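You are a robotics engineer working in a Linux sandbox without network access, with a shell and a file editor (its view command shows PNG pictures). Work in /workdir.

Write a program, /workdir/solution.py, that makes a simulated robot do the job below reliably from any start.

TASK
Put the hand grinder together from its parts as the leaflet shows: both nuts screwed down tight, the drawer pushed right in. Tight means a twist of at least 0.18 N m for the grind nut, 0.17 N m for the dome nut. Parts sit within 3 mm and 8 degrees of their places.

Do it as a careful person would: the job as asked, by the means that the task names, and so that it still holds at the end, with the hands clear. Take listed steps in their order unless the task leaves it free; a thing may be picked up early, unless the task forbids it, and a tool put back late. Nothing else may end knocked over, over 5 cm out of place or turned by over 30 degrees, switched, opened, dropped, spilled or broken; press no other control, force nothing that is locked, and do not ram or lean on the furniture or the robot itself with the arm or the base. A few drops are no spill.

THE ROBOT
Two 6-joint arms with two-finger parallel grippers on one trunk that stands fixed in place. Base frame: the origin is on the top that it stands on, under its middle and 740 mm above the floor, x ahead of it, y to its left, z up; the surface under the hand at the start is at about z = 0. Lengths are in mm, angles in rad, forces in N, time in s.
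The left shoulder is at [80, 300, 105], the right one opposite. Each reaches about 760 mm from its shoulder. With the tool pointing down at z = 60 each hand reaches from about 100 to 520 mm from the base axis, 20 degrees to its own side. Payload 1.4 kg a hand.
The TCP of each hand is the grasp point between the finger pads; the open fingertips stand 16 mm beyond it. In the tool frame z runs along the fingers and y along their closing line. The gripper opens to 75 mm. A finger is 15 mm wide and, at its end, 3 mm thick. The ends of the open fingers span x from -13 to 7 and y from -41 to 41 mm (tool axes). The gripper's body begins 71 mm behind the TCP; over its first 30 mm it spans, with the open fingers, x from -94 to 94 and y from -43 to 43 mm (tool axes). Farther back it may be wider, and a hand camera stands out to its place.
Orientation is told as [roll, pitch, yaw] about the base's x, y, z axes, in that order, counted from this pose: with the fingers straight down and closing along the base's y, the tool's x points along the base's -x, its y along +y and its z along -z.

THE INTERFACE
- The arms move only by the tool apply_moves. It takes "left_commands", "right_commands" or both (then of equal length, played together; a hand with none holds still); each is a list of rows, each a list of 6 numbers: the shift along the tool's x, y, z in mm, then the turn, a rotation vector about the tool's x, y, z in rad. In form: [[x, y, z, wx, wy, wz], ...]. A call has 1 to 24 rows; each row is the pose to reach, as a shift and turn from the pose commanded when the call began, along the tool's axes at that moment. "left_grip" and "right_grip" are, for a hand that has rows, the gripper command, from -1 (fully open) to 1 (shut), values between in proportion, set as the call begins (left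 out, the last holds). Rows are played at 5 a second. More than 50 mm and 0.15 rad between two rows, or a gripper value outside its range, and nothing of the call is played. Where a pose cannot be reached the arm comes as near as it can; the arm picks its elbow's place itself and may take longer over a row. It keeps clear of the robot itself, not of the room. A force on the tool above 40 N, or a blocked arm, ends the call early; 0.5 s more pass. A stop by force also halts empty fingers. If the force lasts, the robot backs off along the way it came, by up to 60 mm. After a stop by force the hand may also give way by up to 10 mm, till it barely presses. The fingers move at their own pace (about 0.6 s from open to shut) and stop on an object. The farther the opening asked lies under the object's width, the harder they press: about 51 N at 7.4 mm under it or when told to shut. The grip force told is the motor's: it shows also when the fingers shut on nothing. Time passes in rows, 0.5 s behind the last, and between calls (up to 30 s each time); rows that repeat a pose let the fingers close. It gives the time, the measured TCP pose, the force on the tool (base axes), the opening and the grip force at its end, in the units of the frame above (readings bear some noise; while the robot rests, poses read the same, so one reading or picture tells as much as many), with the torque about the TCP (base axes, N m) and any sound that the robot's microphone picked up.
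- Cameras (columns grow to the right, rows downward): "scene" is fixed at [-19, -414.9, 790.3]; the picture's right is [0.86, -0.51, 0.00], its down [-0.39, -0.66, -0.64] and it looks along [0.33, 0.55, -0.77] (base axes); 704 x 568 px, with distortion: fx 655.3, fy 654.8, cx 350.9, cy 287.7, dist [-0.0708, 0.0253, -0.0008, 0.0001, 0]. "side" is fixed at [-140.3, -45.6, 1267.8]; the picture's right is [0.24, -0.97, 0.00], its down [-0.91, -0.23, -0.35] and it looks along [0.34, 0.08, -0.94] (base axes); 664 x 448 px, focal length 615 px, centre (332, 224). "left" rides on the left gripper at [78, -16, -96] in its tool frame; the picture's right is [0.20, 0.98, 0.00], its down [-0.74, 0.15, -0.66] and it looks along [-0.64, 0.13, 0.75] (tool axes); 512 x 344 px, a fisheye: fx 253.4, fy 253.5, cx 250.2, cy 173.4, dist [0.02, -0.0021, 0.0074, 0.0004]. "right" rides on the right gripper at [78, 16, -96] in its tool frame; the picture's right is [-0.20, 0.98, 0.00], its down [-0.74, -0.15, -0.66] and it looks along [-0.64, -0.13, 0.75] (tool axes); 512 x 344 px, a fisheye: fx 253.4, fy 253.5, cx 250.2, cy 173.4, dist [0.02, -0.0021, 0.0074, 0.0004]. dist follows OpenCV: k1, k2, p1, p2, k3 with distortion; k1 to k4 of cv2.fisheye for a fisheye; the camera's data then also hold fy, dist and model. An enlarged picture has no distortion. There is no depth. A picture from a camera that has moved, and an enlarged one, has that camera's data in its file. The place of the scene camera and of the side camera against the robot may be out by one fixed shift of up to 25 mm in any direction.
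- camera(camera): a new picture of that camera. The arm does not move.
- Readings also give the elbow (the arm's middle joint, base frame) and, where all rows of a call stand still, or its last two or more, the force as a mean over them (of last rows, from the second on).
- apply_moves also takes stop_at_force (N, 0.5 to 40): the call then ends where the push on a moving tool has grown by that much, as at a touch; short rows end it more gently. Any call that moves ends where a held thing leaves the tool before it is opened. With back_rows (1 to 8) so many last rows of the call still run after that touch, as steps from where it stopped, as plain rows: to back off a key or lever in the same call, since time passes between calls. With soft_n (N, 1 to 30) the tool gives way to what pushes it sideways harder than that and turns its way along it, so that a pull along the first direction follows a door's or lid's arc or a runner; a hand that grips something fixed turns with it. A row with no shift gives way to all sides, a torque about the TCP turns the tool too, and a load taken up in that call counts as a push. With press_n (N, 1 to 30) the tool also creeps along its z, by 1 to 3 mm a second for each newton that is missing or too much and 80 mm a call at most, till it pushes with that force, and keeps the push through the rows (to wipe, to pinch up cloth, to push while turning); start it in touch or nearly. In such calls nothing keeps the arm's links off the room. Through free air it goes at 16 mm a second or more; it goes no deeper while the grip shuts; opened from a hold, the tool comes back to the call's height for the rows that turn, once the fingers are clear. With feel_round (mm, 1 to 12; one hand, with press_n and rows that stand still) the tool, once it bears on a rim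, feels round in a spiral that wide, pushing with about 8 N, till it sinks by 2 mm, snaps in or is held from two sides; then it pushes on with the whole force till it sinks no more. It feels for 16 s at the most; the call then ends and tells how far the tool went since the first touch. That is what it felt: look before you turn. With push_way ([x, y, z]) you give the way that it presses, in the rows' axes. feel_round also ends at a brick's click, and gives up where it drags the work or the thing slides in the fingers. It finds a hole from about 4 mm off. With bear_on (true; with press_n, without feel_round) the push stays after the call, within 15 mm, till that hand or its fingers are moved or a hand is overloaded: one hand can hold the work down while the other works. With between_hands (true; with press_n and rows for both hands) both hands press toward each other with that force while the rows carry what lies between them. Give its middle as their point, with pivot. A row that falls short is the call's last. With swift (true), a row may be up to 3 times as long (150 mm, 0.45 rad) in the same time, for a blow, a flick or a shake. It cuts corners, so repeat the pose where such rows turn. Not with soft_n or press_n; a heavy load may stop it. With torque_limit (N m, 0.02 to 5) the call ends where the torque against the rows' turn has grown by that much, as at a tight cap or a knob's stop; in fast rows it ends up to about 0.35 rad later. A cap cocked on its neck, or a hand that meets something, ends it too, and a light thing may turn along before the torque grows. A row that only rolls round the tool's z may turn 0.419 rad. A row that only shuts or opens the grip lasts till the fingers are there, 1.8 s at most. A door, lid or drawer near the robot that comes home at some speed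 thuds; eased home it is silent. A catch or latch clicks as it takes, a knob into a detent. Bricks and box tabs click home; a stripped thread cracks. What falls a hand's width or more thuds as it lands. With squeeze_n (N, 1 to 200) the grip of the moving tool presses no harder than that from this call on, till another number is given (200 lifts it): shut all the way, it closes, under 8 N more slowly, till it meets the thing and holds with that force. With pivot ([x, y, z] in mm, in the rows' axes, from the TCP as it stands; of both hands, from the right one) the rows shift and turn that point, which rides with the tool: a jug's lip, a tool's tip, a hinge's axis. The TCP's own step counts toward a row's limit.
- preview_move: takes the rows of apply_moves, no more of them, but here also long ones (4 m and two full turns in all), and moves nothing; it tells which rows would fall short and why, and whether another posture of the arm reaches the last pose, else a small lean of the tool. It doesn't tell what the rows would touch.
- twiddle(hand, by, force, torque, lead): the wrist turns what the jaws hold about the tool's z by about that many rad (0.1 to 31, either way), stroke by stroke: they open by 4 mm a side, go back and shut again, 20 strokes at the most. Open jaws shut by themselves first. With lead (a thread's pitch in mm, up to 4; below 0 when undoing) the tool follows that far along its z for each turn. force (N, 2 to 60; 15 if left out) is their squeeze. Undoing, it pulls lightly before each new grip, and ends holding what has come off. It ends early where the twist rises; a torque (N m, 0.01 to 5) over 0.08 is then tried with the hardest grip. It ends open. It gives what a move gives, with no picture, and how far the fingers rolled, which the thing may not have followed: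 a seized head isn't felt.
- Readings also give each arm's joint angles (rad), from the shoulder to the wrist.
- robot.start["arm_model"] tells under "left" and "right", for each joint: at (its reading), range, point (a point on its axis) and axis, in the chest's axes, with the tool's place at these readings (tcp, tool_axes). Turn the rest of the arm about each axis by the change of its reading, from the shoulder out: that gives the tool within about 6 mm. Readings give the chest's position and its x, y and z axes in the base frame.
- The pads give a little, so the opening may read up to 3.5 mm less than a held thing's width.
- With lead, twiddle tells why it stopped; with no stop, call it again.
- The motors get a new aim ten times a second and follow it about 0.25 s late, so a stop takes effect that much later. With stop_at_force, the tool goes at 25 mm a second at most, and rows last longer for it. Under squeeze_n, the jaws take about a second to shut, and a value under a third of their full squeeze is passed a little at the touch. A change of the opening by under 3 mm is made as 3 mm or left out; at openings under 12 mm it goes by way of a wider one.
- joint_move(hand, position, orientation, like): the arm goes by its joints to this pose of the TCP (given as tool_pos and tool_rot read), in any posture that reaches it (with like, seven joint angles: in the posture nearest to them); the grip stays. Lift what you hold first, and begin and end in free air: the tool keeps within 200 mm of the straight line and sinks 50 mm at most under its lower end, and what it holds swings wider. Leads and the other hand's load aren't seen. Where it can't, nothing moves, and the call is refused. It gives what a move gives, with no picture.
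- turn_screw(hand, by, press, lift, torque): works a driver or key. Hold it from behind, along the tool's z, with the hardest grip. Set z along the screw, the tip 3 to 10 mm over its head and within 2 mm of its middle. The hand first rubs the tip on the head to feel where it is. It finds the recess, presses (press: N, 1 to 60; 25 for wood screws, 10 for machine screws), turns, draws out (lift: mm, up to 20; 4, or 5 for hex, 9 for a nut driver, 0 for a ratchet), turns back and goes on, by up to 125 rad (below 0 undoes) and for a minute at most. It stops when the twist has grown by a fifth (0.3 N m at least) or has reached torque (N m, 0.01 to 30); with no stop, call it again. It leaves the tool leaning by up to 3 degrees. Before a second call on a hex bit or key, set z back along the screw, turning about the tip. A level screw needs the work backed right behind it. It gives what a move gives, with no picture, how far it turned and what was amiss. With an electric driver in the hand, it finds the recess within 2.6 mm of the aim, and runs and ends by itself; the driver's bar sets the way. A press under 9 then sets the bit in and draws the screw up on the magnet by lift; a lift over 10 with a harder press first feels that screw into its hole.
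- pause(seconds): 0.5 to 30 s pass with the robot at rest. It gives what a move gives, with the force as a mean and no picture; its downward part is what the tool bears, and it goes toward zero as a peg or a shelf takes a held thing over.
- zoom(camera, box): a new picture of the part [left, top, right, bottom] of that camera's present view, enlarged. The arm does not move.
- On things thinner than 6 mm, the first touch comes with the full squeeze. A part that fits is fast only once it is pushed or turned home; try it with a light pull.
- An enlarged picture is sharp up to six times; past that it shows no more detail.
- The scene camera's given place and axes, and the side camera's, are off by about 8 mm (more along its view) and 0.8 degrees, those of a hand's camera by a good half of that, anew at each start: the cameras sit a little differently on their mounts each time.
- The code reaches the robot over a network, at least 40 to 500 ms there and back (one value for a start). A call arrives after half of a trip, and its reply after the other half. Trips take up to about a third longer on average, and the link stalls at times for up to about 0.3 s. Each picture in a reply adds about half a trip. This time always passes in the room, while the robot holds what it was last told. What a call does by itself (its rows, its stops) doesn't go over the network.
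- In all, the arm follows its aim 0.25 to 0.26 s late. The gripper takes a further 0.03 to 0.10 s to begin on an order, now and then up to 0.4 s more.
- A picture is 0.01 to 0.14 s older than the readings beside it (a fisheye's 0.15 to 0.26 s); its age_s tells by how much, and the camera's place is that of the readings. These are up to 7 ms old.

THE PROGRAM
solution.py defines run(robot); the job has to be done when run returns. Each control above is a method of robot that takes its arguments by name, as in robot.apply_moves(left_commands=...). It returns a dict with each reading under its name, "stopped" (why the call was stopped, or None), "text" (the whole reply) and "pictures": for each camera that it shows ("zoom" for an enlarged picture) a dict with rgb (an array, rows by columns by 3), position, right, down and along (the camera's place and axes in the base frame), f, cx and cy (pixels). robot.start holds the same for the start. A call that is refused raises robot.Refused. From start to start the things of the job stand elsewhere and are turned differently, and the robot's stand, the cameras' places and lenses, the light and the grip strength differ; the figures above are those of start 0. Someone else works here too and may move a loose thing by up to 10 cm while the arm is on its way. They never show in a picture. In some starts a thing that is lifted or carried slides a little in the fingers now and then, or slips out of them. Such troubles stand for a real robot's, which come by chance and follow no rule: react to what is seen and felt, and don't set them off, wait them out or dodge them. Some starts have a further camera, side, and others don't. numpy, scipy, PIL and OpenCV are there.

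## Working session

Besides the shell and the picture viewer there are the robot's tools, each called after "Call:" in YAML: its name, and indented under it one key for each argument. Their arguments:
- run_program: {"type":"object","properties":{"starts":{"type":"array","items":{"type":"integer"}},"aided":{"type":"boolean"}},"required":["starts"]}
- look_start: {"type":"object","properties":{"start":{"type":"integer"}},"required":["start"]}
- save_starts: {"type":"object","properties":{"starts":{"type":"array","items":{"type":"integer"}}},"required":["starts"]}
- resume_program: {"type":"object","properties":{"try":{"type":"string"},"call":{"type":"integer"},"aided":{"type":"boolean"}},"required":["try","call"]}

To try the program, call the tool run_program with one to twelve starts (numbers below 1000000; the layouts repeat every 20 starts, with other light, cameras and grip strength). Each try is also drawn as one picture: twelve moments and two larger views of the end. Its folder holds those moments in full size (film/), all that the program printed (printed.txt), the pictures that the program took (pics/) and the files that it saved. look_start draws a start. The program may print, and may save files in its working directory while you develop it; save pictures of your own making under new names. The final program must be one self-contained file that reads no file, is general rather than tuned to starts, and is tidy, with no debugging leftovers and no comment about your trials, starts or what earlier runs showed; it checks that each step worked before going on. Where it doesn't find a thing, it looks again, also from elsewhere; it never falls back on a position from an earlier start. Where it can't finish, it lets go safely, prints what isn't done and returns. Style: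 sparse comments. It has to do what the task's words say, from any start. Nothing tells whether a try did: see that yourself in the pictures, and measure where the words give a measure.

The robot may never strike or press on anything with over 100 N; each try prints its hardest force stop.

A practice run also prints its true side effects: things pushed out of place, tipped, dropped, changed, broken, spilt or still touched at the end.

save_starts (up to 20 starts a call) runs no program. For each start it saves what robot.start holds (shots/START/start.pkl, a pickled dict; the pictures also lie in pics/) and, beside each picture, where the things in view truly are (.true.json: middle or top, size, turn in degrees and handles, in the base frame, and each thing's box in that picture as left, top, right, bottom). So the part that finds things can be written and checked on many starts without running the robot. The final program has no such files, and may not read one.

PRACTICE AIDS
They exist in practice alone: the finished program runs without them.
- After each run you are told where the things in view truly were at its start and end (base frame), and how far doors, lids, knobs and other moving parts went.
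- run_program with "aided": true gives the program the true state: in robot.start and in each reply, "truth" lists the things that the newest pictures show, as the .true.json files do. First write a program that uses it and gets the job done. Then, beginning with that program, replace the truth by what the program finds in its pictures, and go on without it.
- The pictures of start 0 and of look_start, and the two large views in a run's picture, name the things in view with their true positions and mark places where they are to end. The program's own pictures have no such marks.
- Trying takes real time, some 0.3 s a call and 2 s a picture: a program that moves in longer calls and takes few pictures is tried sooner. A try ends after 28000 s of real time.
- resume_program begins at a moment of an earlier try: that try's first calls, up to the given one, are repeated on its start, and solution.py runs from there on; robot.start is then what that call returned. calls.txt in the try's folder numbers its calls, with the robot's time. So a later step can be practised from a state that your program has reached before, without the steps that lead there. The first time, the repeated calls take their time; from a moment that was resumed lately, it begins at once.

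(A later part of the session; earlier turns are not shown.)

```bash
cd /workdir && cat dev/stub; cat dev/wrap*.py 2>/dev/null | head -80; ls dev
```

```text
#!/bin/bash
# dev/stub [RUN N [STOP]] : point solution.py at the dev wrapper
a="";[ -n "$1" ] && [ "$1" != - ] && a=",'/workdir/$(ls -d runs/$1*)/ck$2.pkl'";[ -n "$3" ] && a="$a,stop=$3"
printf "import sys;sys.path.insert(0,'/workdir/dev')\nimport live\ndef run(robot): live.quiet(robot$a)\n" > /workdir/solution.py
__pycache__
aid.py
aided.py
arm.py
c0.py
c1.py
c1_5.txt
c2.py
cam5.pkl
cam7.pkl
d1.py
d2.py
dims.py
dims2.py
e1.py
ed.py
ex.py
f1.py
f2.py
fit1.pkl
h1.py
hack1.py
hack2.py
k0.py
k1.py
kin.py
lg
lint.py
live.py
models.py
mont.py
old_shove.txt
plot.py
pv.py
pv2.py
r1.py
rp.py
s1.pkl
s1.py
s10.pkl
s11.pkl
s2.pkl
s2.py
s3.pkl
s4.pkl
s4_0.pkl
s4_1.pkl
s4_10.pkl
s4_11.pkl
s4_2.pkl
s4_3.pkl
s4_4.pkl
s4_5.pkl
s4_6.pkl
s4_7.pkl
s4_8.pkl
s4_9.pkl
s5.pkl
s6.pkl
s7.pkl
s8.pkl
s8_0.pkl
s8_1.pkl
s8_10.pkl
s8_11.pkl
s8_12.pkl
s8_13.pkl
s8_14.pkl
s8_15.pkl
s8_16.pkl
s8_17.pkl
s8_18.pkl
s8_19.pkl
s8_2.pkl
s8_20.pkl
s8_21.pkl
s8_22.pkl
s8_23.pkl
s8_24.pkl
s8_25.pkl
s8_3.pkl
s8_4.pkl
s8_5.pkl
s8_6.pkl
s8_7.pkl
s8_8.pkl
s8_9.pkl
s9.pkl
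sh.py
sm.py
stub
t0.py
t1.py
t10.py
t11.py
t12.py
t13.py
t14.py
t15.py
t16.py
t17.py
t2.py
t3.py
t4.py
t5.py
t6.py
t7.py
t8.py
t9.py
v0.py
v1.py
vis.py
```

```bash
cd /workdir && sed -n 100,150p runs/047_start103/calls.txt | tr '\n' ';'; ls runs/047_start103/pics | tr '\n' ' ' | tail -c 1500
```

```text
100 158.9 s apply_moves;101 161.7 s apply_moves;102 165.4 s apply_moves;103 165.6 s zoom;104 166.7 s apply_moves;105 168.8 s apply_moves;106 170.9 s apply_moves;107 173.3 s apply_moves;108 175.4 s apply_moves;109 177.4 s apply_moves;110 182.5 s apply_moves;111 182.7 s camera;112 183.1 s camera;113 183.5 s camera;114 183.8 s camera;115 191.9 s zoom;116 192.8 s zoom;117 193.7 s zoom;118 194.9 s zoom;119 195.2 s zoom;120 195.5 s zoom;121 204.9 s apply_moves;122 205.2 s zoom;123 205.5 s zoom;124 206.6 s apply_moves;125 208.6 s apply_moves;126 210.7 s apply_moves;127 212.9 s apply_moves;128 215.0 s apply_moves;129 217.1 s apply_moves;130 222.1 s apply_moves;131 222.3 s camera;132 222.7 s camera;133 223.2 s camera;134 223.5 s camera;135 232.5 s zoom;136 233.3 s zoom;137 234.2 s zoom;138 235.4 s zoom;139 235.8 s zoom;140 236.1 s zoom;141 245.6 s apply_moves;142 245.9 s zoom;143 246.2 s zoom;144 247.2 s apply_moves;145 249.3 s apply_moves;146 251.3 s apply_moves;147 253.8 s apply_moves;148 255.8 s apply_moves;149 257.9 s apply_moves;150 263.0 s apply_moves;46_side.json 246_side.png 247_zoom.json 247_zoom.png 248_zoom.json 248_zoom.png 249_zoom.json 249_zoom.png 250_zoom.json 250_zoom.png 251_zoom.json 251_zoom.png 252_zoom.json 252_zoom.png 255_zoom.json 255_zoom.png 256_zoom.json 256_zoom.png 264_left.json 264_left.png 265_right.json 265_right.png 266_scene.json 266_scene.png 267_side.json 267_side.png 268_zoom.json 268_zoom.png 269_zoom.json 269_zoom.png 270_zoom.json 270_zoom.png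 271_zoom.json 271_zoom.png 272_zoom.json 272_zoom.png 273_zoom.json 273_zoom.png 275_zoom.json 275_zoom.png 277_zoom.json 277_zoom.png 285_left.json 285_left.png 286_right.json 286_right.png 287_scene.json 287_scene.png 288_side.json 288_side.png 289_zoom.json 289_zoom.png 290_zoom.json 290_zoom.png 291_zoom.json 291_zoom.png 292_zoom.json 292_zoom.png 293_zoom.json 293_zoom.png 294_zoom.json 294_zoom.png 296_zoom.json 296_zoom.png 297_zoom.json 297_zoom.png 307_left.json 307_left.png 308_right.json 308_right.png 309_scene.json 309_scene.png 310_side.json 310_side.png 311_zoom.json 311_zoom.png 312_zoom.json 312_zoom.png 313_zoom.json 313_zoom.png 314_zoom.json 314_zoom.png 315_zoom.json 315_zoom.png 316_zoom.json 316_zoom.png 318_zoom.json 318_zoom.png 319_zoom.json 319_zoom.png 328_left.json 328_left.png 329_right.json 329_right.png 330_scene.json 330_scene.png 331_side.json 331_side.png 332_zoom.json 332_zoom.png 333_zoom.json 333_zoom.png 334_zoom.json 334_zoom.png 335_zoom.json 335_zoom.png 336_zoom.json 336_zoom.png 337_zoom.json 337_zoom.png 
```

```bash
cd /workdir && cat dev/live.py; grep -h "shaft" runs/04*/log* runs/03*/log* 2>/dev/null | cut -c1-120 | head -30; cat dev/lg
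```

```text
# dev wrapper: traces, checkpoints after each step, resume from a checkpoint
import os;os.environ['OMP_NUM_THREADS']=os.environ['OPENBLAS_NUM_THREADS']='1'
from aided import *
import job,core,traceback
cv2.setNumThreads(1)
class Count:
    def __init__(s,r,n=0): s.r=r;s.n=n;s.start=r.start;s.Refused=r.Refused
    def __getattr__(s,k):
        def f(**a): s.n+=1;return getattr(s.r,k)(**a)
        return f
def run(robot,resume=None,stop=None):
    R=Count(robot);ims=[];os.makedirs('tr',exist_ok=True);sheet=[0]
    def flush():
        if ims: mont(ims,'tr/%02d.jpg'%sheet[0],8);sheet[0]+=1;ims.clear()
    def hook(c,n,view,shape,T,score):
        ims.append(label(draw(view,[(shape,T)],170),'%d %s %s %.2f'%(R.n,c[:2],n[:5],score)))
        if len(ims)==32: flush()
    core.TRACES[:]=[hook];moves=[];play=job.Arm.play
    def logged(a,*x,**k):
        r=play(a,*x,**k);moves.append((R.n,a.hand,core.solve_joints(a.hand,a.command),{k[len(a.hand)+1:]:v for k,v in a.world.reply.items() if k.startswith(a.hand)}));return r
    job.Arm.play=logged
    if resume:
        J,R.n,k0=pickle.load(open(resume,'rb'));J.world.robot=R;J.world.shapes.update({n:Shape(p) for n,p in PIECES.items()})
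        steps=list(J.steps());J.steps=lambda:steps[k0:];J.survey.begin=lambda:True
    else: J=job.Job(R);k0=0
    k=[k0];retry=J.retry
    def again(step,*a,**kw):
        if step.__name__ in('begin','<lambda>'): return retry(step,*a,**kw)
        saved={x:J.__dict__.pop(x) for x in('retry','steps') if x in J.__dict__};J.survey.__dict__.pop('begin',0);J.world.robot=None
        ov,J.survey.overviews=J.survey.overviews,{};L=J.world.lenses;J.world.lenses={c:{**p,'rgb':np.zeros(p['rgb'].shape[:2]+(0,))} for c,p in L.items()};sh,J.world.shapes=J.world.shapes,{}
        J.world.reply={x:v for x,v in J.world.reply.items() if x!='pictures'}
        pickle.dump((J,R.n,k[0]),open('ck%d.pkl'%k[0],'wb'));J.__dict__.update(saved);J.world.robot=R;J.survey.overviews=ov;J.world.lenses=L;J.world.shapes=sh
        print('#### step',k[0],step.__name__,a,'call',R.n,'cpu',round(time.process_time()),flush=True)
        if k[0]==stop: raise KeyboardInterrupt
        k[0]+=1;return retry(step,*a,**kw)
    J.retry=again
    try: J.run()
    except KeyboardInterrupt: pass
    finally: flush();pickle.dump(moves,open('moves.pkl','wb'))
def quiet(robot,*a,**k):
    with open('log.txt','w') as f,contextlib.redirect_stdout(f):
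        try: run(robot,*a,**k)
        except Exception: traceback.print_exc(file=f)
    L=open('log.txt').read().split('\n');print('\n'.join(list(dict.fromkeys(l[:70] for l in L if l.startswith(('Trying','Stopped','Trace'))))[:5]+[l[:70] for l in L[-2:] if not l.startswith('Stopped')]))
shaft 7.4 1.57 [-1.12 -0.89  0.69  0.    0.01 -0.  ]
shaft 7.4 -2.0 [-0.83  1.49  0.87  0.   -0.   -0.  ]
shaft 7.4 1.57 [-2.16 -1.02  1.04 -0.    0.   -0.  ]
shaft 7.4 1.57 [-1.52 -0.35  1.07 -0.   -0.    0.  ]
shaft 7.4 -2.0 [-0.96  1.35  1.16 -0.    0.    0.  ]
shaft 7.4 1.57 [-1.98 -1.02  1.21 -0.    0.   -0.  ]
shaft 7.4 1.57 [-1.14 -0.76  0.84  0.    0.    0.  ]
shaft 7.4 1.57 [-1.98 -0.71  0.61 -0.   -0.   -0.  ]
shaft width 7.3
shaft width 7.4
shaft width 7.4
shaft width 7.4
shaft width 7.4
shaft width 7.4
shaft width 7.4
shaft width 7.8
shaft width 7.4
shaft width 7.6
shaft width 7.6
#!/bin/bash
# dev/lg RUN [FROM_STEP [TO_STEP]]
sed 's/  */ /g; s/\[ /[/g; s/ \]/]/g' /workdir/runs/$1*/log.txt | cut -c1-170 | awk -v a="step ${2:-x} " -v b="step ${3:-99} " 'BEGIN{p=(a=="step x ")} index($0,a){p=1} index($0,b){p=0} p'
```

```bash
cd /workdir && cat dev/sh.py; cat dev/rp.py; grep -n "" runs/047_start105/calls.txt | sed -n 520,600p | cut -d: -f2 | tr '\n' ';'
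```

```text
from rp import *
run=sys.argv[1];mont([pic(run,int(c))['rgb'] for c in sys.argv[4:]],'/workdir/pics/m.png',int(sys.argv[2]),float(sys.argv[3]))
from aided import *
import job,json,glob
from job import *
import __main__;__main__.Refused=KeyError
def ck(run,k):
    d=glob.glob(f'/workdir/runs/{run}*')[0];J,n,_=pickle.load(open(f'{d}/ck{k}.pkl','rb'));J.world.shapes.update(SH);return J
def pic(run,call):
    d=glob.glob(f'/workdir/runs/{run}*')[0];C=[int(l.split()[0]) for l in open(d+'/calls.txt') if l.split()[3] in('zoom','camera')]
    F=[f for f in sorted(glob.glob(d+'/pics/*.json'),key=lambda f:int(f.split('/')[-1].split('_')[0])) if '/000_' not in f]
    f=F[C.index(call)-len(C)];P=json.load(open(f));P['rgb']=cv2.imread(f[:-4]+'png')[...,::-1].copy();return P
520 1140.8 s apply_moves;521 1141.0 s zoom;522 1141.5 s zoom;523 1143.5 s apply_moves;524 1145.2 s apply_moves;525 1146.9 s apply_moves;526 1148.5 s apply_moves;527 1149.8 s apply_moves;528 1153.1 s apply_moves;529 1154.2 s apply_moves;530 1155.6 s apply_moves;531 1156.7 s apply_moves;532 1157.8 s apply_moves;533 1159.5 s apply_moves;534 1161.5 s apply_moves;535 1163.2 s apply_moves;536 1166.3 s apply_moves;537 1167.9 s apply_moves;538 1169.8 s apply_moves;539 1171.2 s apply_moves;540 1172.3 s apply_moves;541 1172.6 s zoom;542 1173.0 s zoom;543 1173.5 s zoom;544 1174.0 s zoom;545 1177.5 s apply_moves;546 1177.7 s zoom;547 1178.2 s zoom;548 1180.0 s apply_moves;549 1181.8 s apply_moves;550 1183.1 s apply_moves;551 1184.3 s apply_moves;552 1185.4 s apply_moves;553 1186.5 s apply_moves;554 1189.7 s apply_moves;555 1190.8 s apply_moves;556 1191.9 s apply_moves;557 1195.1 s apply_moves;558 1196.6 s apply_moves;559 1198.5 s apply_moves;560 1199.8 s apply_moves;561 1201.0 s apply_moves;562 1201.2 s zoom;563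 1201.7 s zoom;564 1202.2 s zoom;565 1202.6 s zoom;566 1205.8 s apply_moves;567 1206.0 s zoom;568 1206.5 s zoom;569 1208.3 s apply_moves;570 1210.0 s apply_moves;571 1211.3 s apply_moves;572 1212.5 s apply_moves;573 1213.6 s apply_moves;574 1214.7 s apply_moves;575 1218.1 s apply_moves;576 1219.2 s apply_moves;577 1220.5 s apply_moves;578 1221.7 s apply_moves;579 1224.8 s apply_moves;580 1226.3 s apply_moves;581 1228.2 s apply_moves;582 1229.6 s apply_moves;583 1230.7 s apply_moves;584 1230.9 s zoom;585 1231.4 s zoom;586 1232.1 s zoom;587 1232.5 s zoom;588 1235.5 s apply_moves;589 1235.7 s zoom;590 1236.2 s zoom;591 1238.0 s apply_moves;592 1239.7 s apply_moves;593 1241.1 s apply_moves;594 1242.2 s apply_moves;595 1243.3 s apply_moves;596 1244.5 s apply_moves;597 1247.8 s apply_moves;598 1248.9 s apply_moves;599 1250.2 s apply_moves;600 1253.4 s apply_moves;
```

View /workdir/runs/047_start105/film.png

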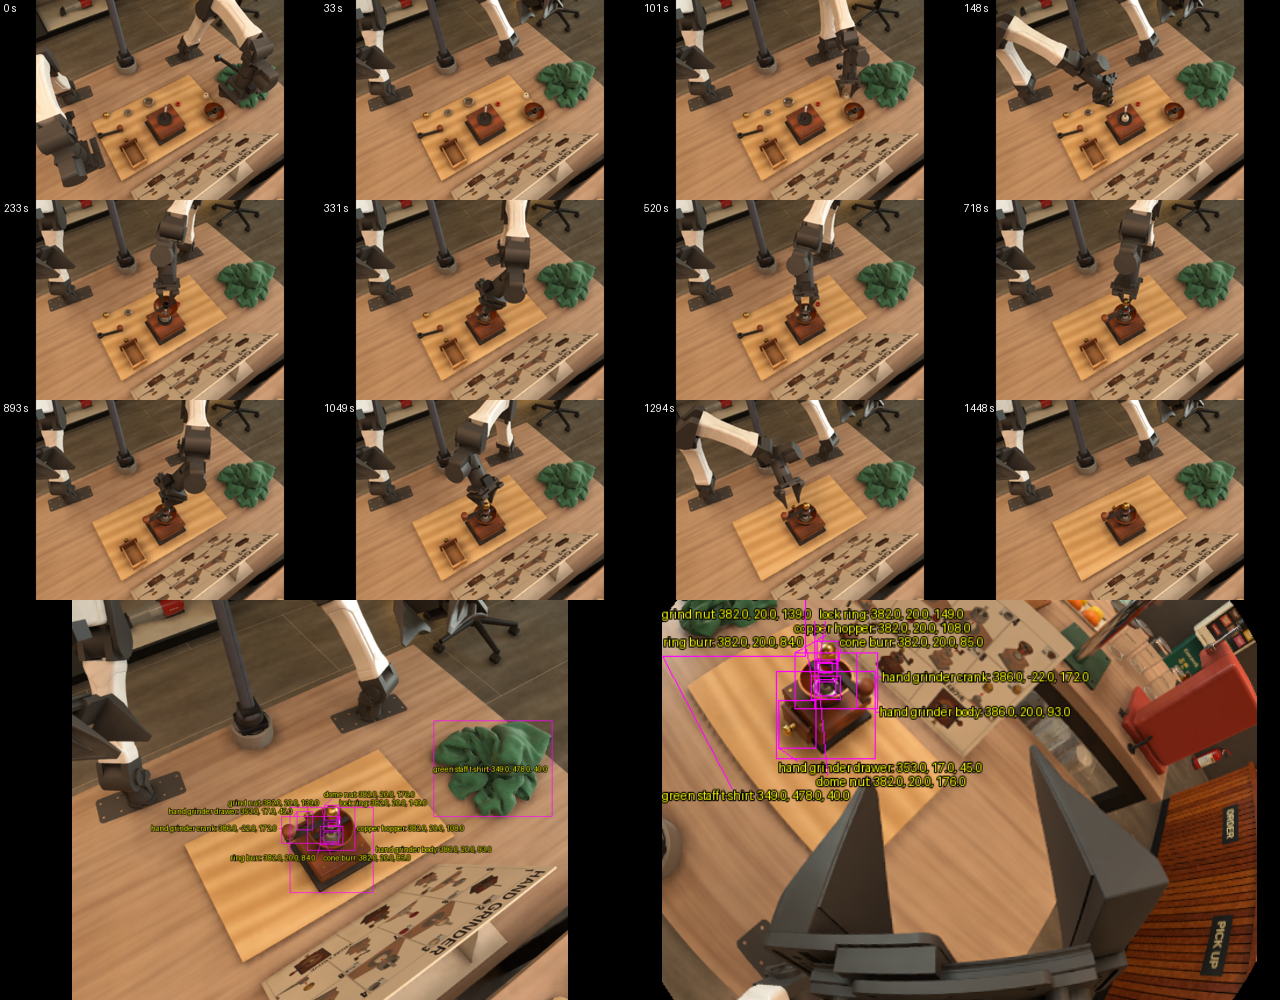

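```bash
cd /workdir && cp solution.py /tmp/built_047.py && cd dev && python3 sh.py 047_start105 4 0.6 541 542 543 544 546 547 562 563 && cd .. && dev/stub && cat solution.py
```

```text
import sys;sys.path.insert(0,'/workdir/dev')
import live
def run(robot): live.quiet(robot)
```

View /workdir/pics/m.png

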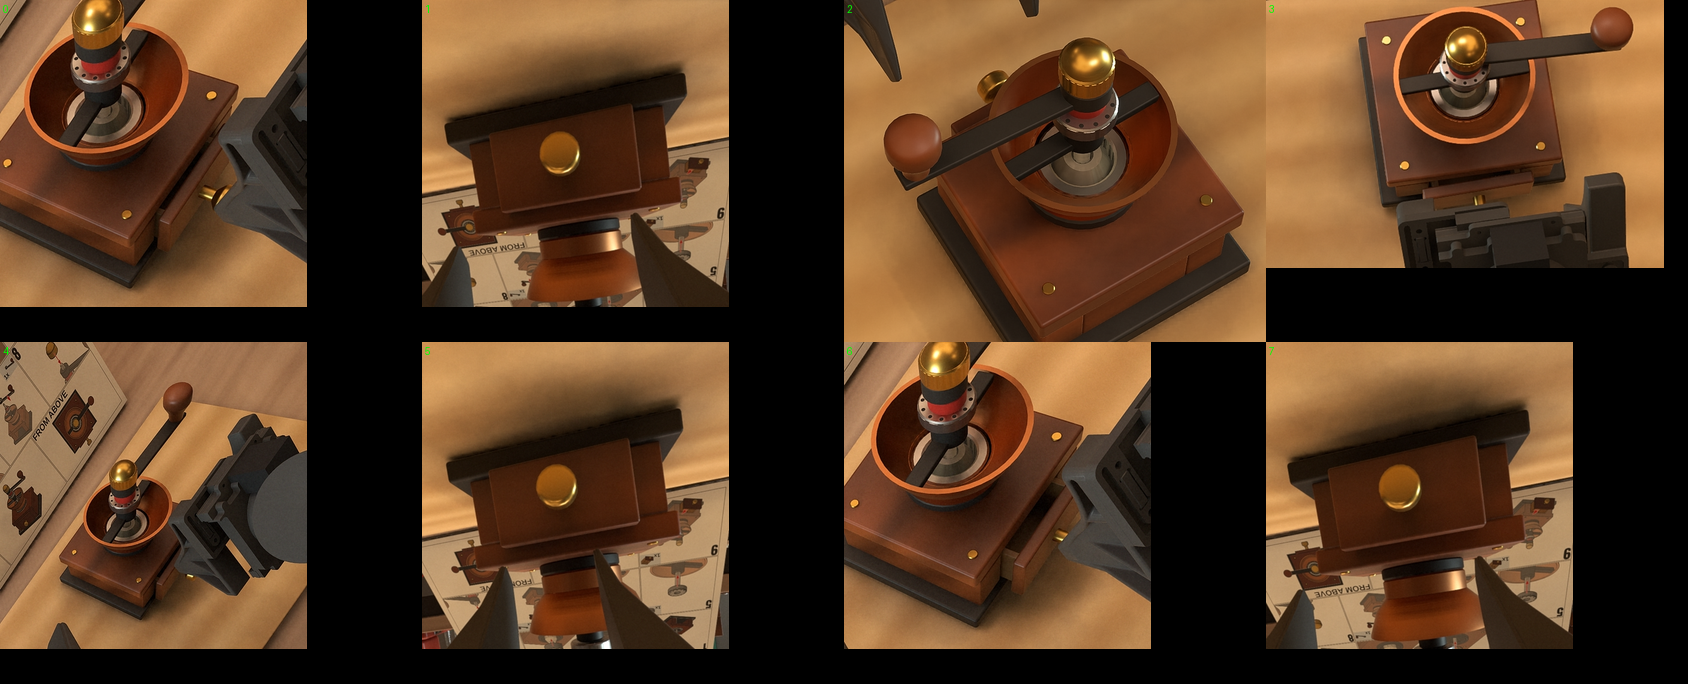

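Call:
run_program:
  starts: [103,105,111]

```text
start 103: the program ran to its end; ended at 156 s after 65 calls; force stops 0; side effects: none; picture: runs/048_start103/film.png
truly, at the start (base frame, mm): hand grinder body middle [384.0, 58.0, 93.0], turned 163.0 degrees; cone burr middle [147.0, 273.0, 16.0], turned 70.0 degrees; ring burr middle [188.0, 8.0, 20.0], turned 110.0 degrees; copper hopper middle [380.0, 239.0, 36.0], turned -138.0 degrees; lock ring middle [246.0, 110.0, 15.0], turned -115.0 degrees; hand grinder crank middle [303.0, -110.0, 28.0], turned -84.0 degrees; hand grinder drawer middle [409.0, -108.0, 31.0], turned -84.0 degrees; grind nut middle [123.0, 4.0, 5.0], turned -39.0 degrees; dome nut middle [147.0, -175.0, 11.0], turned -119.0 degrees; green staff t-shirt middle [333.0, 533.0, 40.0], its own corners (two of the hem, then the upper outer ends) [[410.0, 434.0, 2.0], [213.0, 535.0, 2.0], [220.0, 519.0, 19.0], [385.0, 541.0, 1.0]], the middle of its top edge [254.0, 580.0, 11.0], 14% lying open; grinder leaflet middle [588.0, 114.0, 133.0], turned -87.0 degrees; grinder parts board middle [323.0, 50.0, 5.0], turned -84.0 degrees; label roll middle [767.0, 443.0, 189.0], turned 96.0 degrees; coffee filter bag middle [793.0, 211.0, 168.0], turned 108.0 degrees
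truly, at the end (base frame, mm): hand grinder body middle [384.0, 58.0, 93.0], turned 163.0 degrees; cone burr middle [147.0, 273.0, 16.0], turned 70.0 degrees; ring burr middle [188.0, 8.0, 20.0], turned 110.0 degrees; copper hopper middle [380.0, 239.0, 36.0], turned -138.0 degrees; lock ring middle [246.0, 110.0, 15.0], turned -115.0 degrees; hand grinder crank middle [303.0, -110.0, 28.0], turned -84.0 degrees; hand grinder drawer middle [409.0, -108.0, 31.0], turned -84.0 degrees; grind nut middle [123.0, 4.0, 5.0], turned -39.0 degrees; dome nut middle [147.0, -175.0, 11.0], turned -119.0 degrees; grinder parts board middle [323.0, 50.0, 5.0], turned -84.0 degrees; grinder leaflet middle [588.0, 114.0, 133.0], turned -87.0 degrees; green staff t-shirt middle [333.0, 533.0, 40.0], its own corners (two of the hem, then the upper outer ends) [[410.0, 434.0, 2.0], [213.0, 535.0, 2.0], [220.0, 519.0, 19.0], [385.0, 541.0, 1.0]], the middle of its top edge [254.0, 580.0, 11.0], 14% lying open
Trying again: the cone burr cannot be gripped
Stopped, as it did not work in several tries. Not done: the cone burr

start 105: the program ran to its end; ended at 1242 s after 601 calls; force stops 0; side effects: none; picture: runs/048_start105/film.png
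truly, at the start (base frame, mm): hand grinder body middle [384.0, 21.0, 93.0], turned -85.0 degrees; cone burr middle [331.0, 252.0, 21.0], turned -78.0 degrees; ring burr middle [249.0, 7.0, 20.0], turned 43.0 degrees; copper hopper middle [424.0, 227.0, 36.0], turned -85.0 degrees; lock ring middle [311.0, 120.0, 15.0], turned 36.0 degrees; hand grinder crank middle [313.0, -190.0, 28.0], turned 81.0 degrees; hand grinder drawer middle [431.0, -141.0, 31.0], turned -85.0 degrees; grind nut middle [255.0, -92.0, 15.0], turned -85.0 degrees; dome nut middle [228.0, -182.0, 20.0], turned 118.0 degrees; green staff t-shirt middle [349.0, 478.0, 40.0], its own corners (two of the hem, then the upper outer ends) [[426.0, 378.0, 2.0], [228.0, 478.0, 2.0], [236.0, 462.0, 19.0], [401.0, 486.0, 1.0]], the middle of its top edge [270.0, 524.0, 11.0], 14% lying open; grinder parts board middle [346.0, 17.0, 5.0], turned -85.0 degrees; grinder leaflet middle [623.0, 18.0, 133.0], turned -83.0 degrees; coffee filter bag middle [812.0, 159.0, 168.0], turned 108.0 degrees
truly, at the end (base frame, mm): hand grinder body middle [384.0, 20.0, 93.0], turned -85.0 degrees; cone burr middle [381.0, 19.0, 85.0], turned -108.0 degrees; ring burr middle [381.0, 19.0, 84.0], turned 39.0 degrees; copper hopper middle [380.0, 20.0, 108.0], turned -83.0 degrees; lock ring middle [381.0, 20.0, 149.0], turned 43.0 degrees; hand grinder crank middle [386.0, -22.0, 172.0], turned -84.0 degrees; hand grinder drawer middle [358.0, 18.0, 45.0], turned -84.0 degrees; grind nut middle [381.0, 20.0, 139.0], turned -75.0 degrees; dome nut middle [381.0, 20.0, 176.0], turned 160.0 degrees; green staff t-shirt middle [349.0, 478.0, 40.0], its own corners (two of the hem, then the upper outer ends) [[426.0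, 378.0, 2.0], [228.0, 478.0, 2.0], [236.0, 462.0, 19.0], [401.0, 486.0, 1.0]], the middle of its top edge [270.0, 524.0, 11.0], 14% lying open
Done: the drawer pushed in

start 111: the program ran to its end; ended at 1843 s after 1185 calls; force stops 1, the hardest at 40 N; side effects: none; picture: runs/048_start111/film.png
truly, at the start (base frame, mm): hand grinder body middle [439.0, 20.0, 93.0], turned -87.0 degrees; cone burr middle [240.0, 177.0, 21.0], turned 100.0 degrees; ring burr middle [226.0, 238.0, 20.0], turned -30.0 degrees; copper hopper middle [211.0, 84.0, 36.0], turned 56.0 degrees; lock ring middle [264.0, -60.0, 15.0], turned 140.0 degrees; hand grinder crank middle [442.0, 154.0, 28.0], turned 161.0 degrees; hand grinder drawer middle [418.0, -119.0, 31.0], turned -88.0 degrees; grind nut middle [286.0, -4.0, 15.0], turned -12.0 degrees; dome nut middle [173.0, -150.0, 11.0], turned 104.0 degrees; green staff t-shirt middle [402.0, 467.0, 40.0], its own corners (two of the hem, then the upper outer ends) [[467.0, 359.0, 2.0], [283.0, 482.0, 2.0], [288.0, 465.0, 19.0], [455.0, 469.0, 1.0]], the middle of its top edge [329.0, 522.0, 11.0], 14% lying open; grinder parts board middle [341.0, 43.0, 5.0], turned -88.0 degrees; grinder leaflet middle [614.0, 13.0, 133.0], turned -90.0 degrees
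truly, at the end (base frame, mm): hand grinder body middle [439.0, 19.0, 93.0], turned -88.0 degrees; cone burr middle [435.0, 18.0, 85.0], turned 149.0 degrees; ring burr middle [435.0, 18.0, 84.0], turned -34.0 degrees; copper hopper middle [435.0, 18.0, 108.0], turned 94.0 degrees; lock ring middle [435.0, 19.0, 149.0], turned 160.0 degrees; hand grinder crank middle [438.0, -25.0, 168.0], turned -86.0 degrees; hand grinder drawer middle [418.0, -119.0, 31.0], turned -88.0 degrees; grind nut middle [435.0, 18.0, 139.0], turned -9.0 degrees; dome nut middle [453.0, 35.0, 111.0], turned 11.0 degrees; grinder parts board middle [341.0, 43.0, 5.0], turned -88.0 degrees; green staff t-shirt middle [402.0, 467.0, 40.0], its own corners (two of the hem, then the upper outer ends) [[467.0, 359.0, 2.0], [283.0, 482.0, 2.0], [288.0, 465.0, 19.0], [455.0, 469.0, 1.0]], the middle of its top edge [329.0, 522.0, 11.0], 14% lying open
Trying again: the crank was not gripped
Trying again: the dome nut was not found
Stopped, as it did not work in several tries. Not done: the dome nut f
```

```bash
cd /workdir && dev/lg 048_start103 | head -50; echo; dev/lg 048_start111 8 | head -120
```

```text
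weigh body left 0.71 [0.93] [386.1 56.91 92.16]
found body left [386.64 57.43 93.04] 0.01
weigh hopper right 0.8 [0.93] [383.48 239.44 36.37]
found hopper right [383.52 239.52 36.] 0.03
weigh drawer right 0.8 [0.79] [412.79 -108.47 27.15]
found drawer right [412. -109.16 30.12] 0.06
weigh crank left 0.8 [0.93] [305.16 -109.77 30.16]
found crank left [305.43 -111.21 27.89] 0.04
weigh lock ring right 0.86 [0.86] [248.74 109.68 14.87]
found lock ring right [248.73 109.6 15.] 0.0
weigh ring burr left 0.75 [0.87] [189.59 7.65 20.48]
found ring burr left [189.58 7.48 20.] 0.04
weigh grind nut right 0.73 [0.82] [125.9 3.44 5.75]
found grind nut right [125.74 3.75 5.] 0.05
weigh dome nut left 0.48 [0.7] [148.29 -175.75 11.7]
weigh cone burr right 0.76 [0.85] [149.52 275.44 14.62]
found cone burr right [149.44 275.74 14.32] 25.16
weigh dome nut right -0.01 [] [192.68 -343.43 12.7]
weigh dome nut right -0.04 [] [156.5 263.92 20.92]
weigh dome nut right 0.46 [0.58] [148.36 -176.03 13.47]
weigh dome nut left -0.13 [] [389.33 407.83 14.46]
weigh dome nut right 0.06 [] [207.48 -152.55 22.59]
weigh dome nut right -0.19 [] [218.44 -426.45 14.29]
weigh dome nut side 0.59 [0.58] [149.26 -175.8 13.77]
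found dome nut side [149.14 -175.75 11.96] 90.33
#### step 0 turn_body () call 45 cpu 71
turn costs [2.79]
Done: the body turned to where it can be worked on
#### step 1 fit ('cone burr',) call 45 cpu 71
Trying again: the cone burr cannot be gripped
Trying again: the cone burr cannot be gripped
Trying again: the cone burr cannot be gripped
Trying again: the cone burr cannot be gripped
Trying again: the cone burr cannot be gripped
Trying again: the cone burr cannot be gripped
Trying again: the cone burr cannot be gripped
Trying again: the cone burr cannot be gripped
Trying again: the cone burr cannot be gripped
Trying again: the cone burr cannot be gripped
Stopped, as it did not work in several tries. Not done: the cone burr fitted; the ring burr fitted; the hopper fitted; the grind nut fitted; the grind nut tightened; the 

#### step 8 fit ('crank',) call 285 cpu 134
grip crank left 4.79 0.98 inf phi 20.0 tilt 20.0 22.8
inspect crank 0.6 0.62 True 0.38
low look <c61 c61> [0.24 2.13 -2.43 0. -0.01 -0.01]
at grip [-0.19 0.35 0.2 -0. 0. 0.]
width 21.3
in hand left <c57!25> [-41.01 -4.47 15.48] 2.11
in hand left <c50> [-42.32 -4.51 16.] 1.29
inspect crank 0.3 0.14 False 3.99
weigh crank left 0.63 [0.66] [183.73 144.85 16.58]
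weigh crank right 0.38 [] [193.93 -355.77 18.14]
weigh crank left 0.39 [] [208.48 349.88 17.92]
weigh crank right 0.14 [] [345.77 -114.9 26.12]
weigh crank right 0.57 [0.52 0.53 0.43] [214.53 -153.18 26.35]
found crank left [182.75 144.74 21.59] 79.62
grip crank left 0.97 0.44 0.97 phi 70.0 tilt 15.52 22.8
inspect crank 0.83 0.84 False 26.88
grip crank left 1.17 0.53 1.17 phi 80.0 tilt 14.21 22.8
inspect crank 0.83 0.82 True 0.49
low look <c13 f87 b83 f89 b84 b75 b86 c62 c83!26 c82 c77> [-0.31 -0.09 -0.88 0.01 -0. 0.]
at grip [-0.56 0.06 -1.44 -0. 0.01 0.01]
width 0.0
Trying again: the crank was not gripped
grip crank left 2.55 1.77 2.55 phi 90.0 tilt 6.28 22.8
inspect crank 0.58 0.82 False 2.46
grip crank left 2.31 1.53 2.31 phi 90.0 tilt 6.36 22.8
inspect crank 0.57 0.84 False 0.08
low look <c82 c83 c81> [0.02 0.55 0.4 -0.01 -0. 0.]
at grip [0.46 0.45 10.36 -0. 0. 0.]
width 17.1
Trying again: the crank was not gripped
grip crank left 3.06 2.53 3.06 phi 70.0 tilt 23.09 22.8
inspect crank 0.56 0.77 False 0.52
low look <c76 c72> [-1.48 0.53 -1.01 0.05 -0. -0.01]
at grip [1.67 -1.45 -0.4 -0.01 -0.01 -0.]
width 0.0
Trying again: the crank was not gripped
grip crank left 4.26 3.51 4.26 phi 50.0 tilt 44.96 22.8
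inspect crank 0.7 0.74 True 8.96
grip crank left 3.44 2.8 3.44 phi 80.0 tilt 15.95 22.8
inspect crank 0.59 0.81 False 3.09
low look <c74 c80 c76> [2.34 1.26 -3.03 0.05 0.03 0.01]
at grip [0.8 1.01 6. -0. -0.01 -0.]
width 0.0
Trying again: the crank was not gripped
grip crank left 4.53 3.74 4.53 phi 90.0 tilt 7.95 22.8
inspect crank 0.76 0.35 False 0.89
found crank left [199.14 165.62 31.5] 16.88
grip crank left 2.22 1.56 2.22 phi 40.0 tilt 37.14 22.8
inspect crank 0.81 0.79 True 0.29
low look <c35 c76 c79 c79> [0.64 -0.39 0.02 -0.01 0.01 -0.]
at grip [0.24 -0.42 0.07 -0. 0. -0.]
width 22.0
in hand left <c72> [-2.83 -41.83 6.62] 14.61
body right <b79>
body right <b79>
sight right <f45 b68 c76> [0.94 0. 37.99] 1.46
sight left <b66 c79> [0.34 0.03 37.94] 0.88
sight scene <f71 b76 c68> [-0.18 1.21 37.] 0.5
sight right <f60 b74 c81> [1.07 -0.3 26.42] 0.9
sight left <b62 c77> [0.61 -0.17 25.83] 0.75
sight scene <f75 b76 c72> [0.49 -0.09 25.67] 0.45
peck [0. 0.] 13 [10.25 0.99 0. 0.03]
lowered [0.97 0.57 0. 0.04]
seat crank ['ri', 'le', 'sc'] <b65 b70 b76!16 b00 c75 c80 c74 c80 c76 c75> [0.73 0.61 6.68 1.76] 0.42
Done: the crank fitted
#### step 9 fit ('dome nut',) call 414 cpu 201
grip dome nut right 5.06 0.9 inf phi 130.0 tilt 20.73 24.0
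inspect dome nut 0.79 0.85 True 2.52
low look <d84 d80> [-2.7 0.52 0.12 -0.01 0.01 0.01]
at grip [-0.1 -0.99 -0.41 -0. -0. 0.]
width 23.1
in hand right <d78> [-0.44 0.15 10.94] 148.75
in hand right <d68> [-0.45 0.03 10.65] 89.96
inspect dome nut 0.72 0.73 True 1.21
grip dome nut right 0.91 0.47 0.91 phi 80.0 tilt 9.13 24.0
inspect dome nut 0.71 0.68 True 5.54
low look <d72 d67 d70> [-0.46 -1.01 -0.93 -0.03 0.06 -0.]
at grip [0.47 -0.19 -0.03 -0. -0. 0.]
width 21.7
in hand right <d73> [-1.14 0.14 10.12] 90.07
body left <b77>
body left <b74>
sight left <f68 b77 d67> [-3.04 -1.7 21.79] 1.82
sight right <b25 d75> [-2.86 -1.22 21.61] 1.65
sight scene <f77 b69!21 d63> [-2.11 -0.55 20.75] 0.65
sight left <f68 b74 d61> [-0.07 0.19 14.35] 0.92
sight right <b26 d73> [-0.1 -0.4 14.65] 0.88
sight scene <f81 b73!27 d64> [0.33 0.18 13.89] 0.56
peck [0. 0.] 7 [9.3 1.61 0. 0.]
stopped: stopped in row 3 (right hand): the force on the tool passed its limit at 40 N (the readings are from after the stop); the commanded pose is now the measured one
sight left <f70 b76 d66> [-0.14 1.45 15.59] 1.28
sight right <b30 d73> [0.03 1.43 15.29] 0.83
sight scene <f77 b75!32 d60> [0.62 2.13 14.65] 0.56
peck [0. 0.] 7 [11.26 0.62 0. 0.]
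peck [2.1 0.] 7 [10.73 1.74 0.01 0.]
peck [-2.1 0.] 7 [8.3 2.93 0.01 0.]
lowered [8.07 3.13 0.02 0.]
seat dome nut ['le', 'sc', 'si'] <b70 b32 b74 b82 d63 d58 d70 d70!17 d63!15 d62> [-12.22 0.39 7.56 0.] 0.68
seat dome nut ['ri', 'le', 'sc', 'si'] <d57 d58 d66 d67 d55 d60 d66 d67 d54 d58 d67 d66 d67 d71 d48 d47> [-12.39 0.27 6.61 0.] 0.46
weigh dome nut right -0.12 [] [443.94 368.25 11.37]
weigh dome nut right -0.23 [] [237.9 -414.98 15.36]
weigh dome nut left -0.18 [] [436.56 338.06 14.05]
weigh dome nut right 0.03 [] [205.72 -331.52 13.7]
weigh dome nut left -0.13 [] [325.49 125.71 25.46]
weigh dome nut left 0.04 [] [204.18 159.8 26.11]
weigh dome nut left -0.14 [] [212.94 328.38 12.01]
weigh dome nut right 0.05 [] [353.74 -121.61 24.89]
weigh dome nut right 0.14 [] [300.33 -198.93 23.8]
weigh dome nut right 0.03 [] [216.02 -156.41 22.97]
weigh dome nut left -0.14 [] [255.79 408.1 15.63]
weigh dome nut right -0.08 [] [277.92 389.29 12.37]
weigh dome nut right 0.11 [] [464.71 -193.01 23.09]
weigh dome nut right -0.03 [] [189.58 318.83 11.65]
weigh dome nut right -0.04 [] [457.68 313.9 10.92]
weigh dome nut right -0.22 [] [491.45 368.62 12.76]
weigh dome nut right 0.17 [] [224.37 -205.32 27.15]
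weigh dome nut left 0.1 [] [205.25 206.69 22.31]
weigh dome nut left -0.11 [] [180.96 -278.35 11.67]
weigh dome nut left 0.24 [] [204.58 276.77 23.13]
```

```bash
cd /workdir && dev/lg 048_start105 13
```

```text
#### step 13 fit ('drawer',) call 482 cpu 150
grip drawer right 2.02 1.17 2.02 phi 50.0 tilt 49.96 58.2
inspect drawer 0.73 0.66 True 0.63
low look <d66 d68> [0.15 -0.83 0.48 0. -0.02 -0.]
at grip [0.59 0.27 -0.73 0. -0. 0.]
width 57.4
in hand right <d74> [7.56 -0.18 10.18] 0.6
body left <b72>
body left <b74>
sight left <f72 b74 d62> [7.22 -106.36 -8.75] 1.49
sight right <b71!22 d72> [6.31 -106.74 -7.5] 0.66
sight left <f73 b69 d62> [4.98 -93.52 -4.55] 0.85
sight right <b63 d73> [4.72 -93.67 -3.94] 0.54
peck [0. 0.] 79.4 [92.58 9.84 0.04 0.03]
sight left <f74 b68 d61> [2.2 -93.86 -3.47] 1.29
sight right <b69 d72> [2.2 -93.62 -3.25] 0.6
peck [0. 0.] 79.4 [93.12 7.54 0.04 0.03]
peck [2.1 0.] 79.4 [92.72 9.68 0.04 0.03]
peck [-2.1 0.] 79.4 [77.56 1.86 0.02 0.]
lowered [44.8 2.06 0.01 0.01]
seat drawer ['le', 'ri', 'sc', 'si'] <b64 b59 b80 b53!39 d65 d69 d67 d37 d65 d69 d67 d36 d69 d67 d64 d27> [47.28 4.15 4.28 3.14] 0.45
Done: the drawer fitted
#### step 14 push_drawer () call 549 cpu 162
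body left <b74>
knob right 0.24 16.8 48.19
slid 47.26 48.11 [-0.61 -2.54 -0.36 -0.01 0. -0.] [-0.8, -1.1, -0.2]
slid 32.17 32.71 [-0.31 -2.72 0.81 -0.01 -0. 0.] [-1.2, -1.6, -0.8]
slid 17.09 17.46 [-0.2 -2.38 0.44 -0.01 -0. 0.] [-1.0, -1.0, -0.2]
slid 2.0 2.24 [-0.1 -1.96 0.63 -0.01 -0. 0.01] [-1.4, -1.7, 0.2]
pushed [3. -1.72 0.36 -0.01 -0.02 0.01] [-11.5, -1.1, 2.2]
seat drawer ['le', 'ri', 'sc', 'si'] <d72 b66 b49 b77 b76!43 d62 d74 d81 d65 d81 d74 d67 d61> [1.73 1.07 0.84 0.93] 0.44
body left <b71>
knob right 0.24 16.8 2.8
slid 1.73 2.05 [-0.21 -1.13 -0.57 0. 0. -0.] [-1.3, -4.1, -1.9]
slid 2.0 2.31 [-0.24 -0.59 -0.2 0. 0. -0.] [-0.6, -0.3, -1.4]
pushed [2.05 -1.61 -1.27 -0.01 -0.02 0.01] [-9.8, -0.8, 2.6]
seat drawer ['le', 'ri', 'sc', 'si'] <d72 b64 b47 b78 b76!17 d60 d74 d79 d52 d79 d74 d57 d67> [1.13 0.66 0.43 0.75] 0.44
Done: the drawer pushed in
```

```bash
cd /workdir && awk 'NR>1{printf "%s:%s%.1f ", $1, substr($4,1,1), $2-p} {p=$2}' <(sed -n 549,601p runs/048_start105/calls.txt); echo; echo; awk 'NR>1{printf "%s:%s%.1f ", $1, substr($4,1,1), $2-p} {p=$2}' <(sed -n 515,739p runs/047_start105/calls.txt); echo; echo;  awk 'NR>1{printf "%s:%s%.1f ", $1, substr($4,1,1), $2-p} {p=$2}' <(sed -n 430,565p runs/047_start111/calls.txt)
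```

```text
550:a4.3 551:z0.2 552:z0.5 553:a2.0 554:a1.7 555:a1.8 556:a1.3 557:a1.1 558:a3.2 559:a1.1 560:a1.4 561:a1.1 562:a1.1 563:a1.8 564:a1.7 565:a1.8 566:a2.9 567:a1.6 568:a1.9 569:a1.3 570:a1.2 571:z0.2 572:z0.4 573:z0.5 574:z0.5 575:a3.6 576:z0.2 577:z0.5 578:a1.8 579:a1.5 580:a1.4 581:a1.1 582:a1.1 583:a1.2 584:a3.1 585:a1.1 586:a1.2 587:a1.1 588:a1.2 589:a1.1 590:a1.1 591:a1.2 592:a2.9 593:a1.8 594:a1.9 595:a1.3 596:a1.1 597:z0.3 598:z0.5 599:z0.5 600:z0.5 601:a7.0 

516:z0.2 517:z0.5 518:z0.5 519:z0.4 520:a4.2 521:z0.2 522:z0.5 523:a2.0 524:a1.7 525:a1.7 526:a1.6 527:a1.3 528:a3.3 529:a1.1 530:a1.4 531:a1.1 532:a1.1 533:a1.7 534:a2.0 535:a1.7 536:a3.1 537:a1.6 538:a1.9 539:a1.4 540:a1.1 541:z0.3 542:z0.4 543:z0.5 544:z0.5 545:a3.5 546:z0.2 547:z0.5 548:a1.8 549:a1.8 550:a1.3 551:a1.2 552:a1.1 553:a1.1 554:a3.2 555:a1.1 556:a1.1 557:a3.2 558:a1.5 559:a1.9 560:a1.3 561:a1.2 562:z0.2 563:z0.5 564:z0.5 565:z0.4 566:a3.2 567:z0.2 568:z0.5 569:a1.8 570:a1.7 571:a1.3 572:a1.2 573:a1.1 574:a1.1 575:a3.4 576:a1.1 577:a1.3 578:a1.2 579:a3.1 580:a1.5 581:a1.9 582:a1.4 583:a1.1 584:z0.2 585:z0.5 586:z0.7 587:z0.4 588:a3.0 589:z0.2 590:z0.5 591:a1.8 592:a1.7 593:a1.4 594:a1.1 595:a1.1 596:a1.2 597:a3.3 598:a1.1 599:a1.3 600:a3.2 601:a1.8 602:a2.0 603:a1.3 604:a1.1 605:z0.2 606:z0.5 607:z0.5 608:z0.5 609:a3.6 610:z0.2 611:z0.5 612:a1.8 613:a1.7 614:a1.4 615:a1.3 616:a1.2 617:a3.3 618:a1.1 619:a1.5 620:a1.3 621:a3.0 622:a1.5 623:a2.0 624:a1.3 625:a1.1 626:z0.2 627:z0.5 628:z0.5 629:z0.5 630:a3.4 631:z0.3 632:z0.5 633:a1.8 634:a1.7 635:a1.3 636:a1.2 637:a1.1 638:a3.4 639:a1.1 640:a1.5 641:a1.4 642:a3.1 643:a1.7 644:a1.9 645:a1.4 646:a1.1 647:z0.3 648:z0.4 649:z0.5 650:z0.5 651:a3.3 652:z0.2 653:z0.5 654:a1.8 655:a1.8 656:a1.3 657:a1.2 658:a1.1 659:a1.1 660:a3.3 661:a1.2 662:a1.5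 663:a1.1 664:a3.2 665:a1.5 666:a2.0 667:a1.3 668:a1.1 669:z0.3 670:z0.5 671:z0.5 672:z0.4 673:a3.9 674:z0.3 675:z0.5 676:a2.0 677:a1.5 678:a1.3 679:a1.2 680:a1.1 681:a1.1 682:a3.7 683:a1.2 684:a1.3 685:a1.1 686:a3.2 687:a1.7 688:a1.9 689:a1.3 690:a1.7 691:z0.2 692:z0.5 693:z0.4 694:z0.5 695:a3.0 696:z0.2 697:z0.5 698:a1.9 699:a1.7 700:a1.4 701:a1.1 702:a1.2 703:a1.1 704:a3.1 705:a1.1 706:a1.4 707:a1.1 708:a3.1 709:a1.5 710:a2.0 711:a1.3 712:a1.1 713:z0.3 714:z0.4 715:z0.5 716:z0.5 717:a3.4 718:z0.3 719:z0.4 720:a1.8 721:a1.8 722:a1.3 723:a1.1 724:a1.2 725:a1.1 726:a3.3 727:a1.2 728:a1.3 729:a1.1 730:a3.2 731:a1.5 732:a1.9 733:a1.4 734:a1.1 735:z0.2 736:z0.5 737:z0.4 738:z0.5 739:a6.3 

431:a4.7 432:a2.4 433:a5.1 434:a5.1 435:a2.5 436:a4.8 437:a4.7 438:a1.1 439:a2.4 440:a4.7 441:a4.8 442:a2.5 443:a5.1 444:z0.2 445:a5.5 446:a2.4 447:a5.2 448:a5.5 449:a2.3 450:a4.9 451:a4.7 452:a2.3 453:a5.4 454:a4.7 455:a2.5 456:a5.3 457:a3.3 458:a1.3 459:z0.2 460:z0.5 461:z0.4 462:z0.4 463:a7.0 464:a1.2 465:z0.2 466:z0.6 467:z0.4 468:z0.4 469:a3.1 470:a5.1 471:z0.3 472:a1.2 473:a1.5 474:z0.2 475:a4.1 476:a1.1 477:a2.0 478:a7.6 479:a2.9 480:a1.4 481:a1.2 482:a1.1 483:a1.2 484:a2.3 485:a5.5 486:a4.7 487:a1.1 488:a2.0 489:a8.1 490:a2.9 491:a2.4 492:a5.1 493:a4.8 494:a1.9 495:a7.0 496:a2.9 497:a1.9 498:a3.3 499:a2.7 500:a1.3 501:z0.2 502:z0.5 503:z0.4 504:z0.5 505:a7.1 506:a5.0 507:z0.3 508:a2.4 509:z0.2 510:a1.7 511:a2.1 512:a1.6 513:a1.5 514:a1.1 515:a1.2 516:a2.9 517:a1.5 518:z0.2 519:z0.6 520:a7.0 521:z0.2 522:z0.5 523:z1.0 524:z0.6 525:a1.5 526:a1.3 527:a1.6 528:a1.1 529:a1.1 530:a1.1 531:z0.3 532:z0.7 533:z0.6 534:a2.7 535:a1.9 536:a1.3 537:a2.0 538:a1.3 539:z0.2 540:z0.4 541:z0.5 542:z0.4 543:a3.2 544:z0.2 545:z0.5 546:a2.0 547:a3.1 548:a1.1 549:a1.3 550:a1.4 551:a1.3 552:a1.9 553:a1.2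 554:a1.7 555:a1.7 556:a2.9 557:a1.8 558:a1.9 559:a1.3 560:a1.2 561:z0.2 562:z0.5 563:z0.4 564:z0.4 565:a6.3 
```

View /workdir/runs/047_start111/film.png

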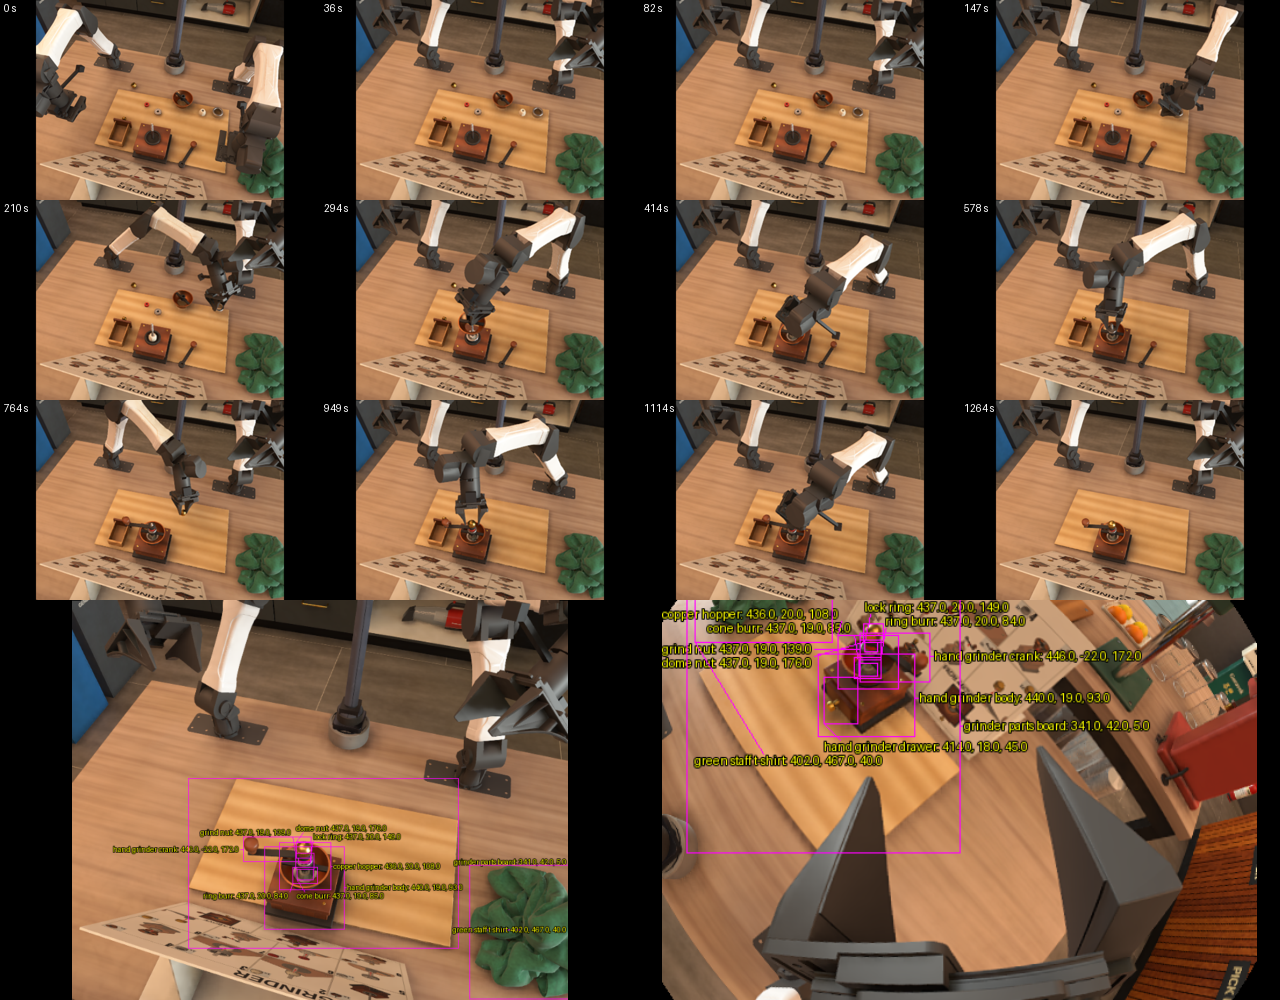

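```bash
cd /workdir/dev && python3 sh.py 047_start111 4 0.55 461 467 503 541 462 468 504 542 563 564 507 521
```

```text
(no output)
```

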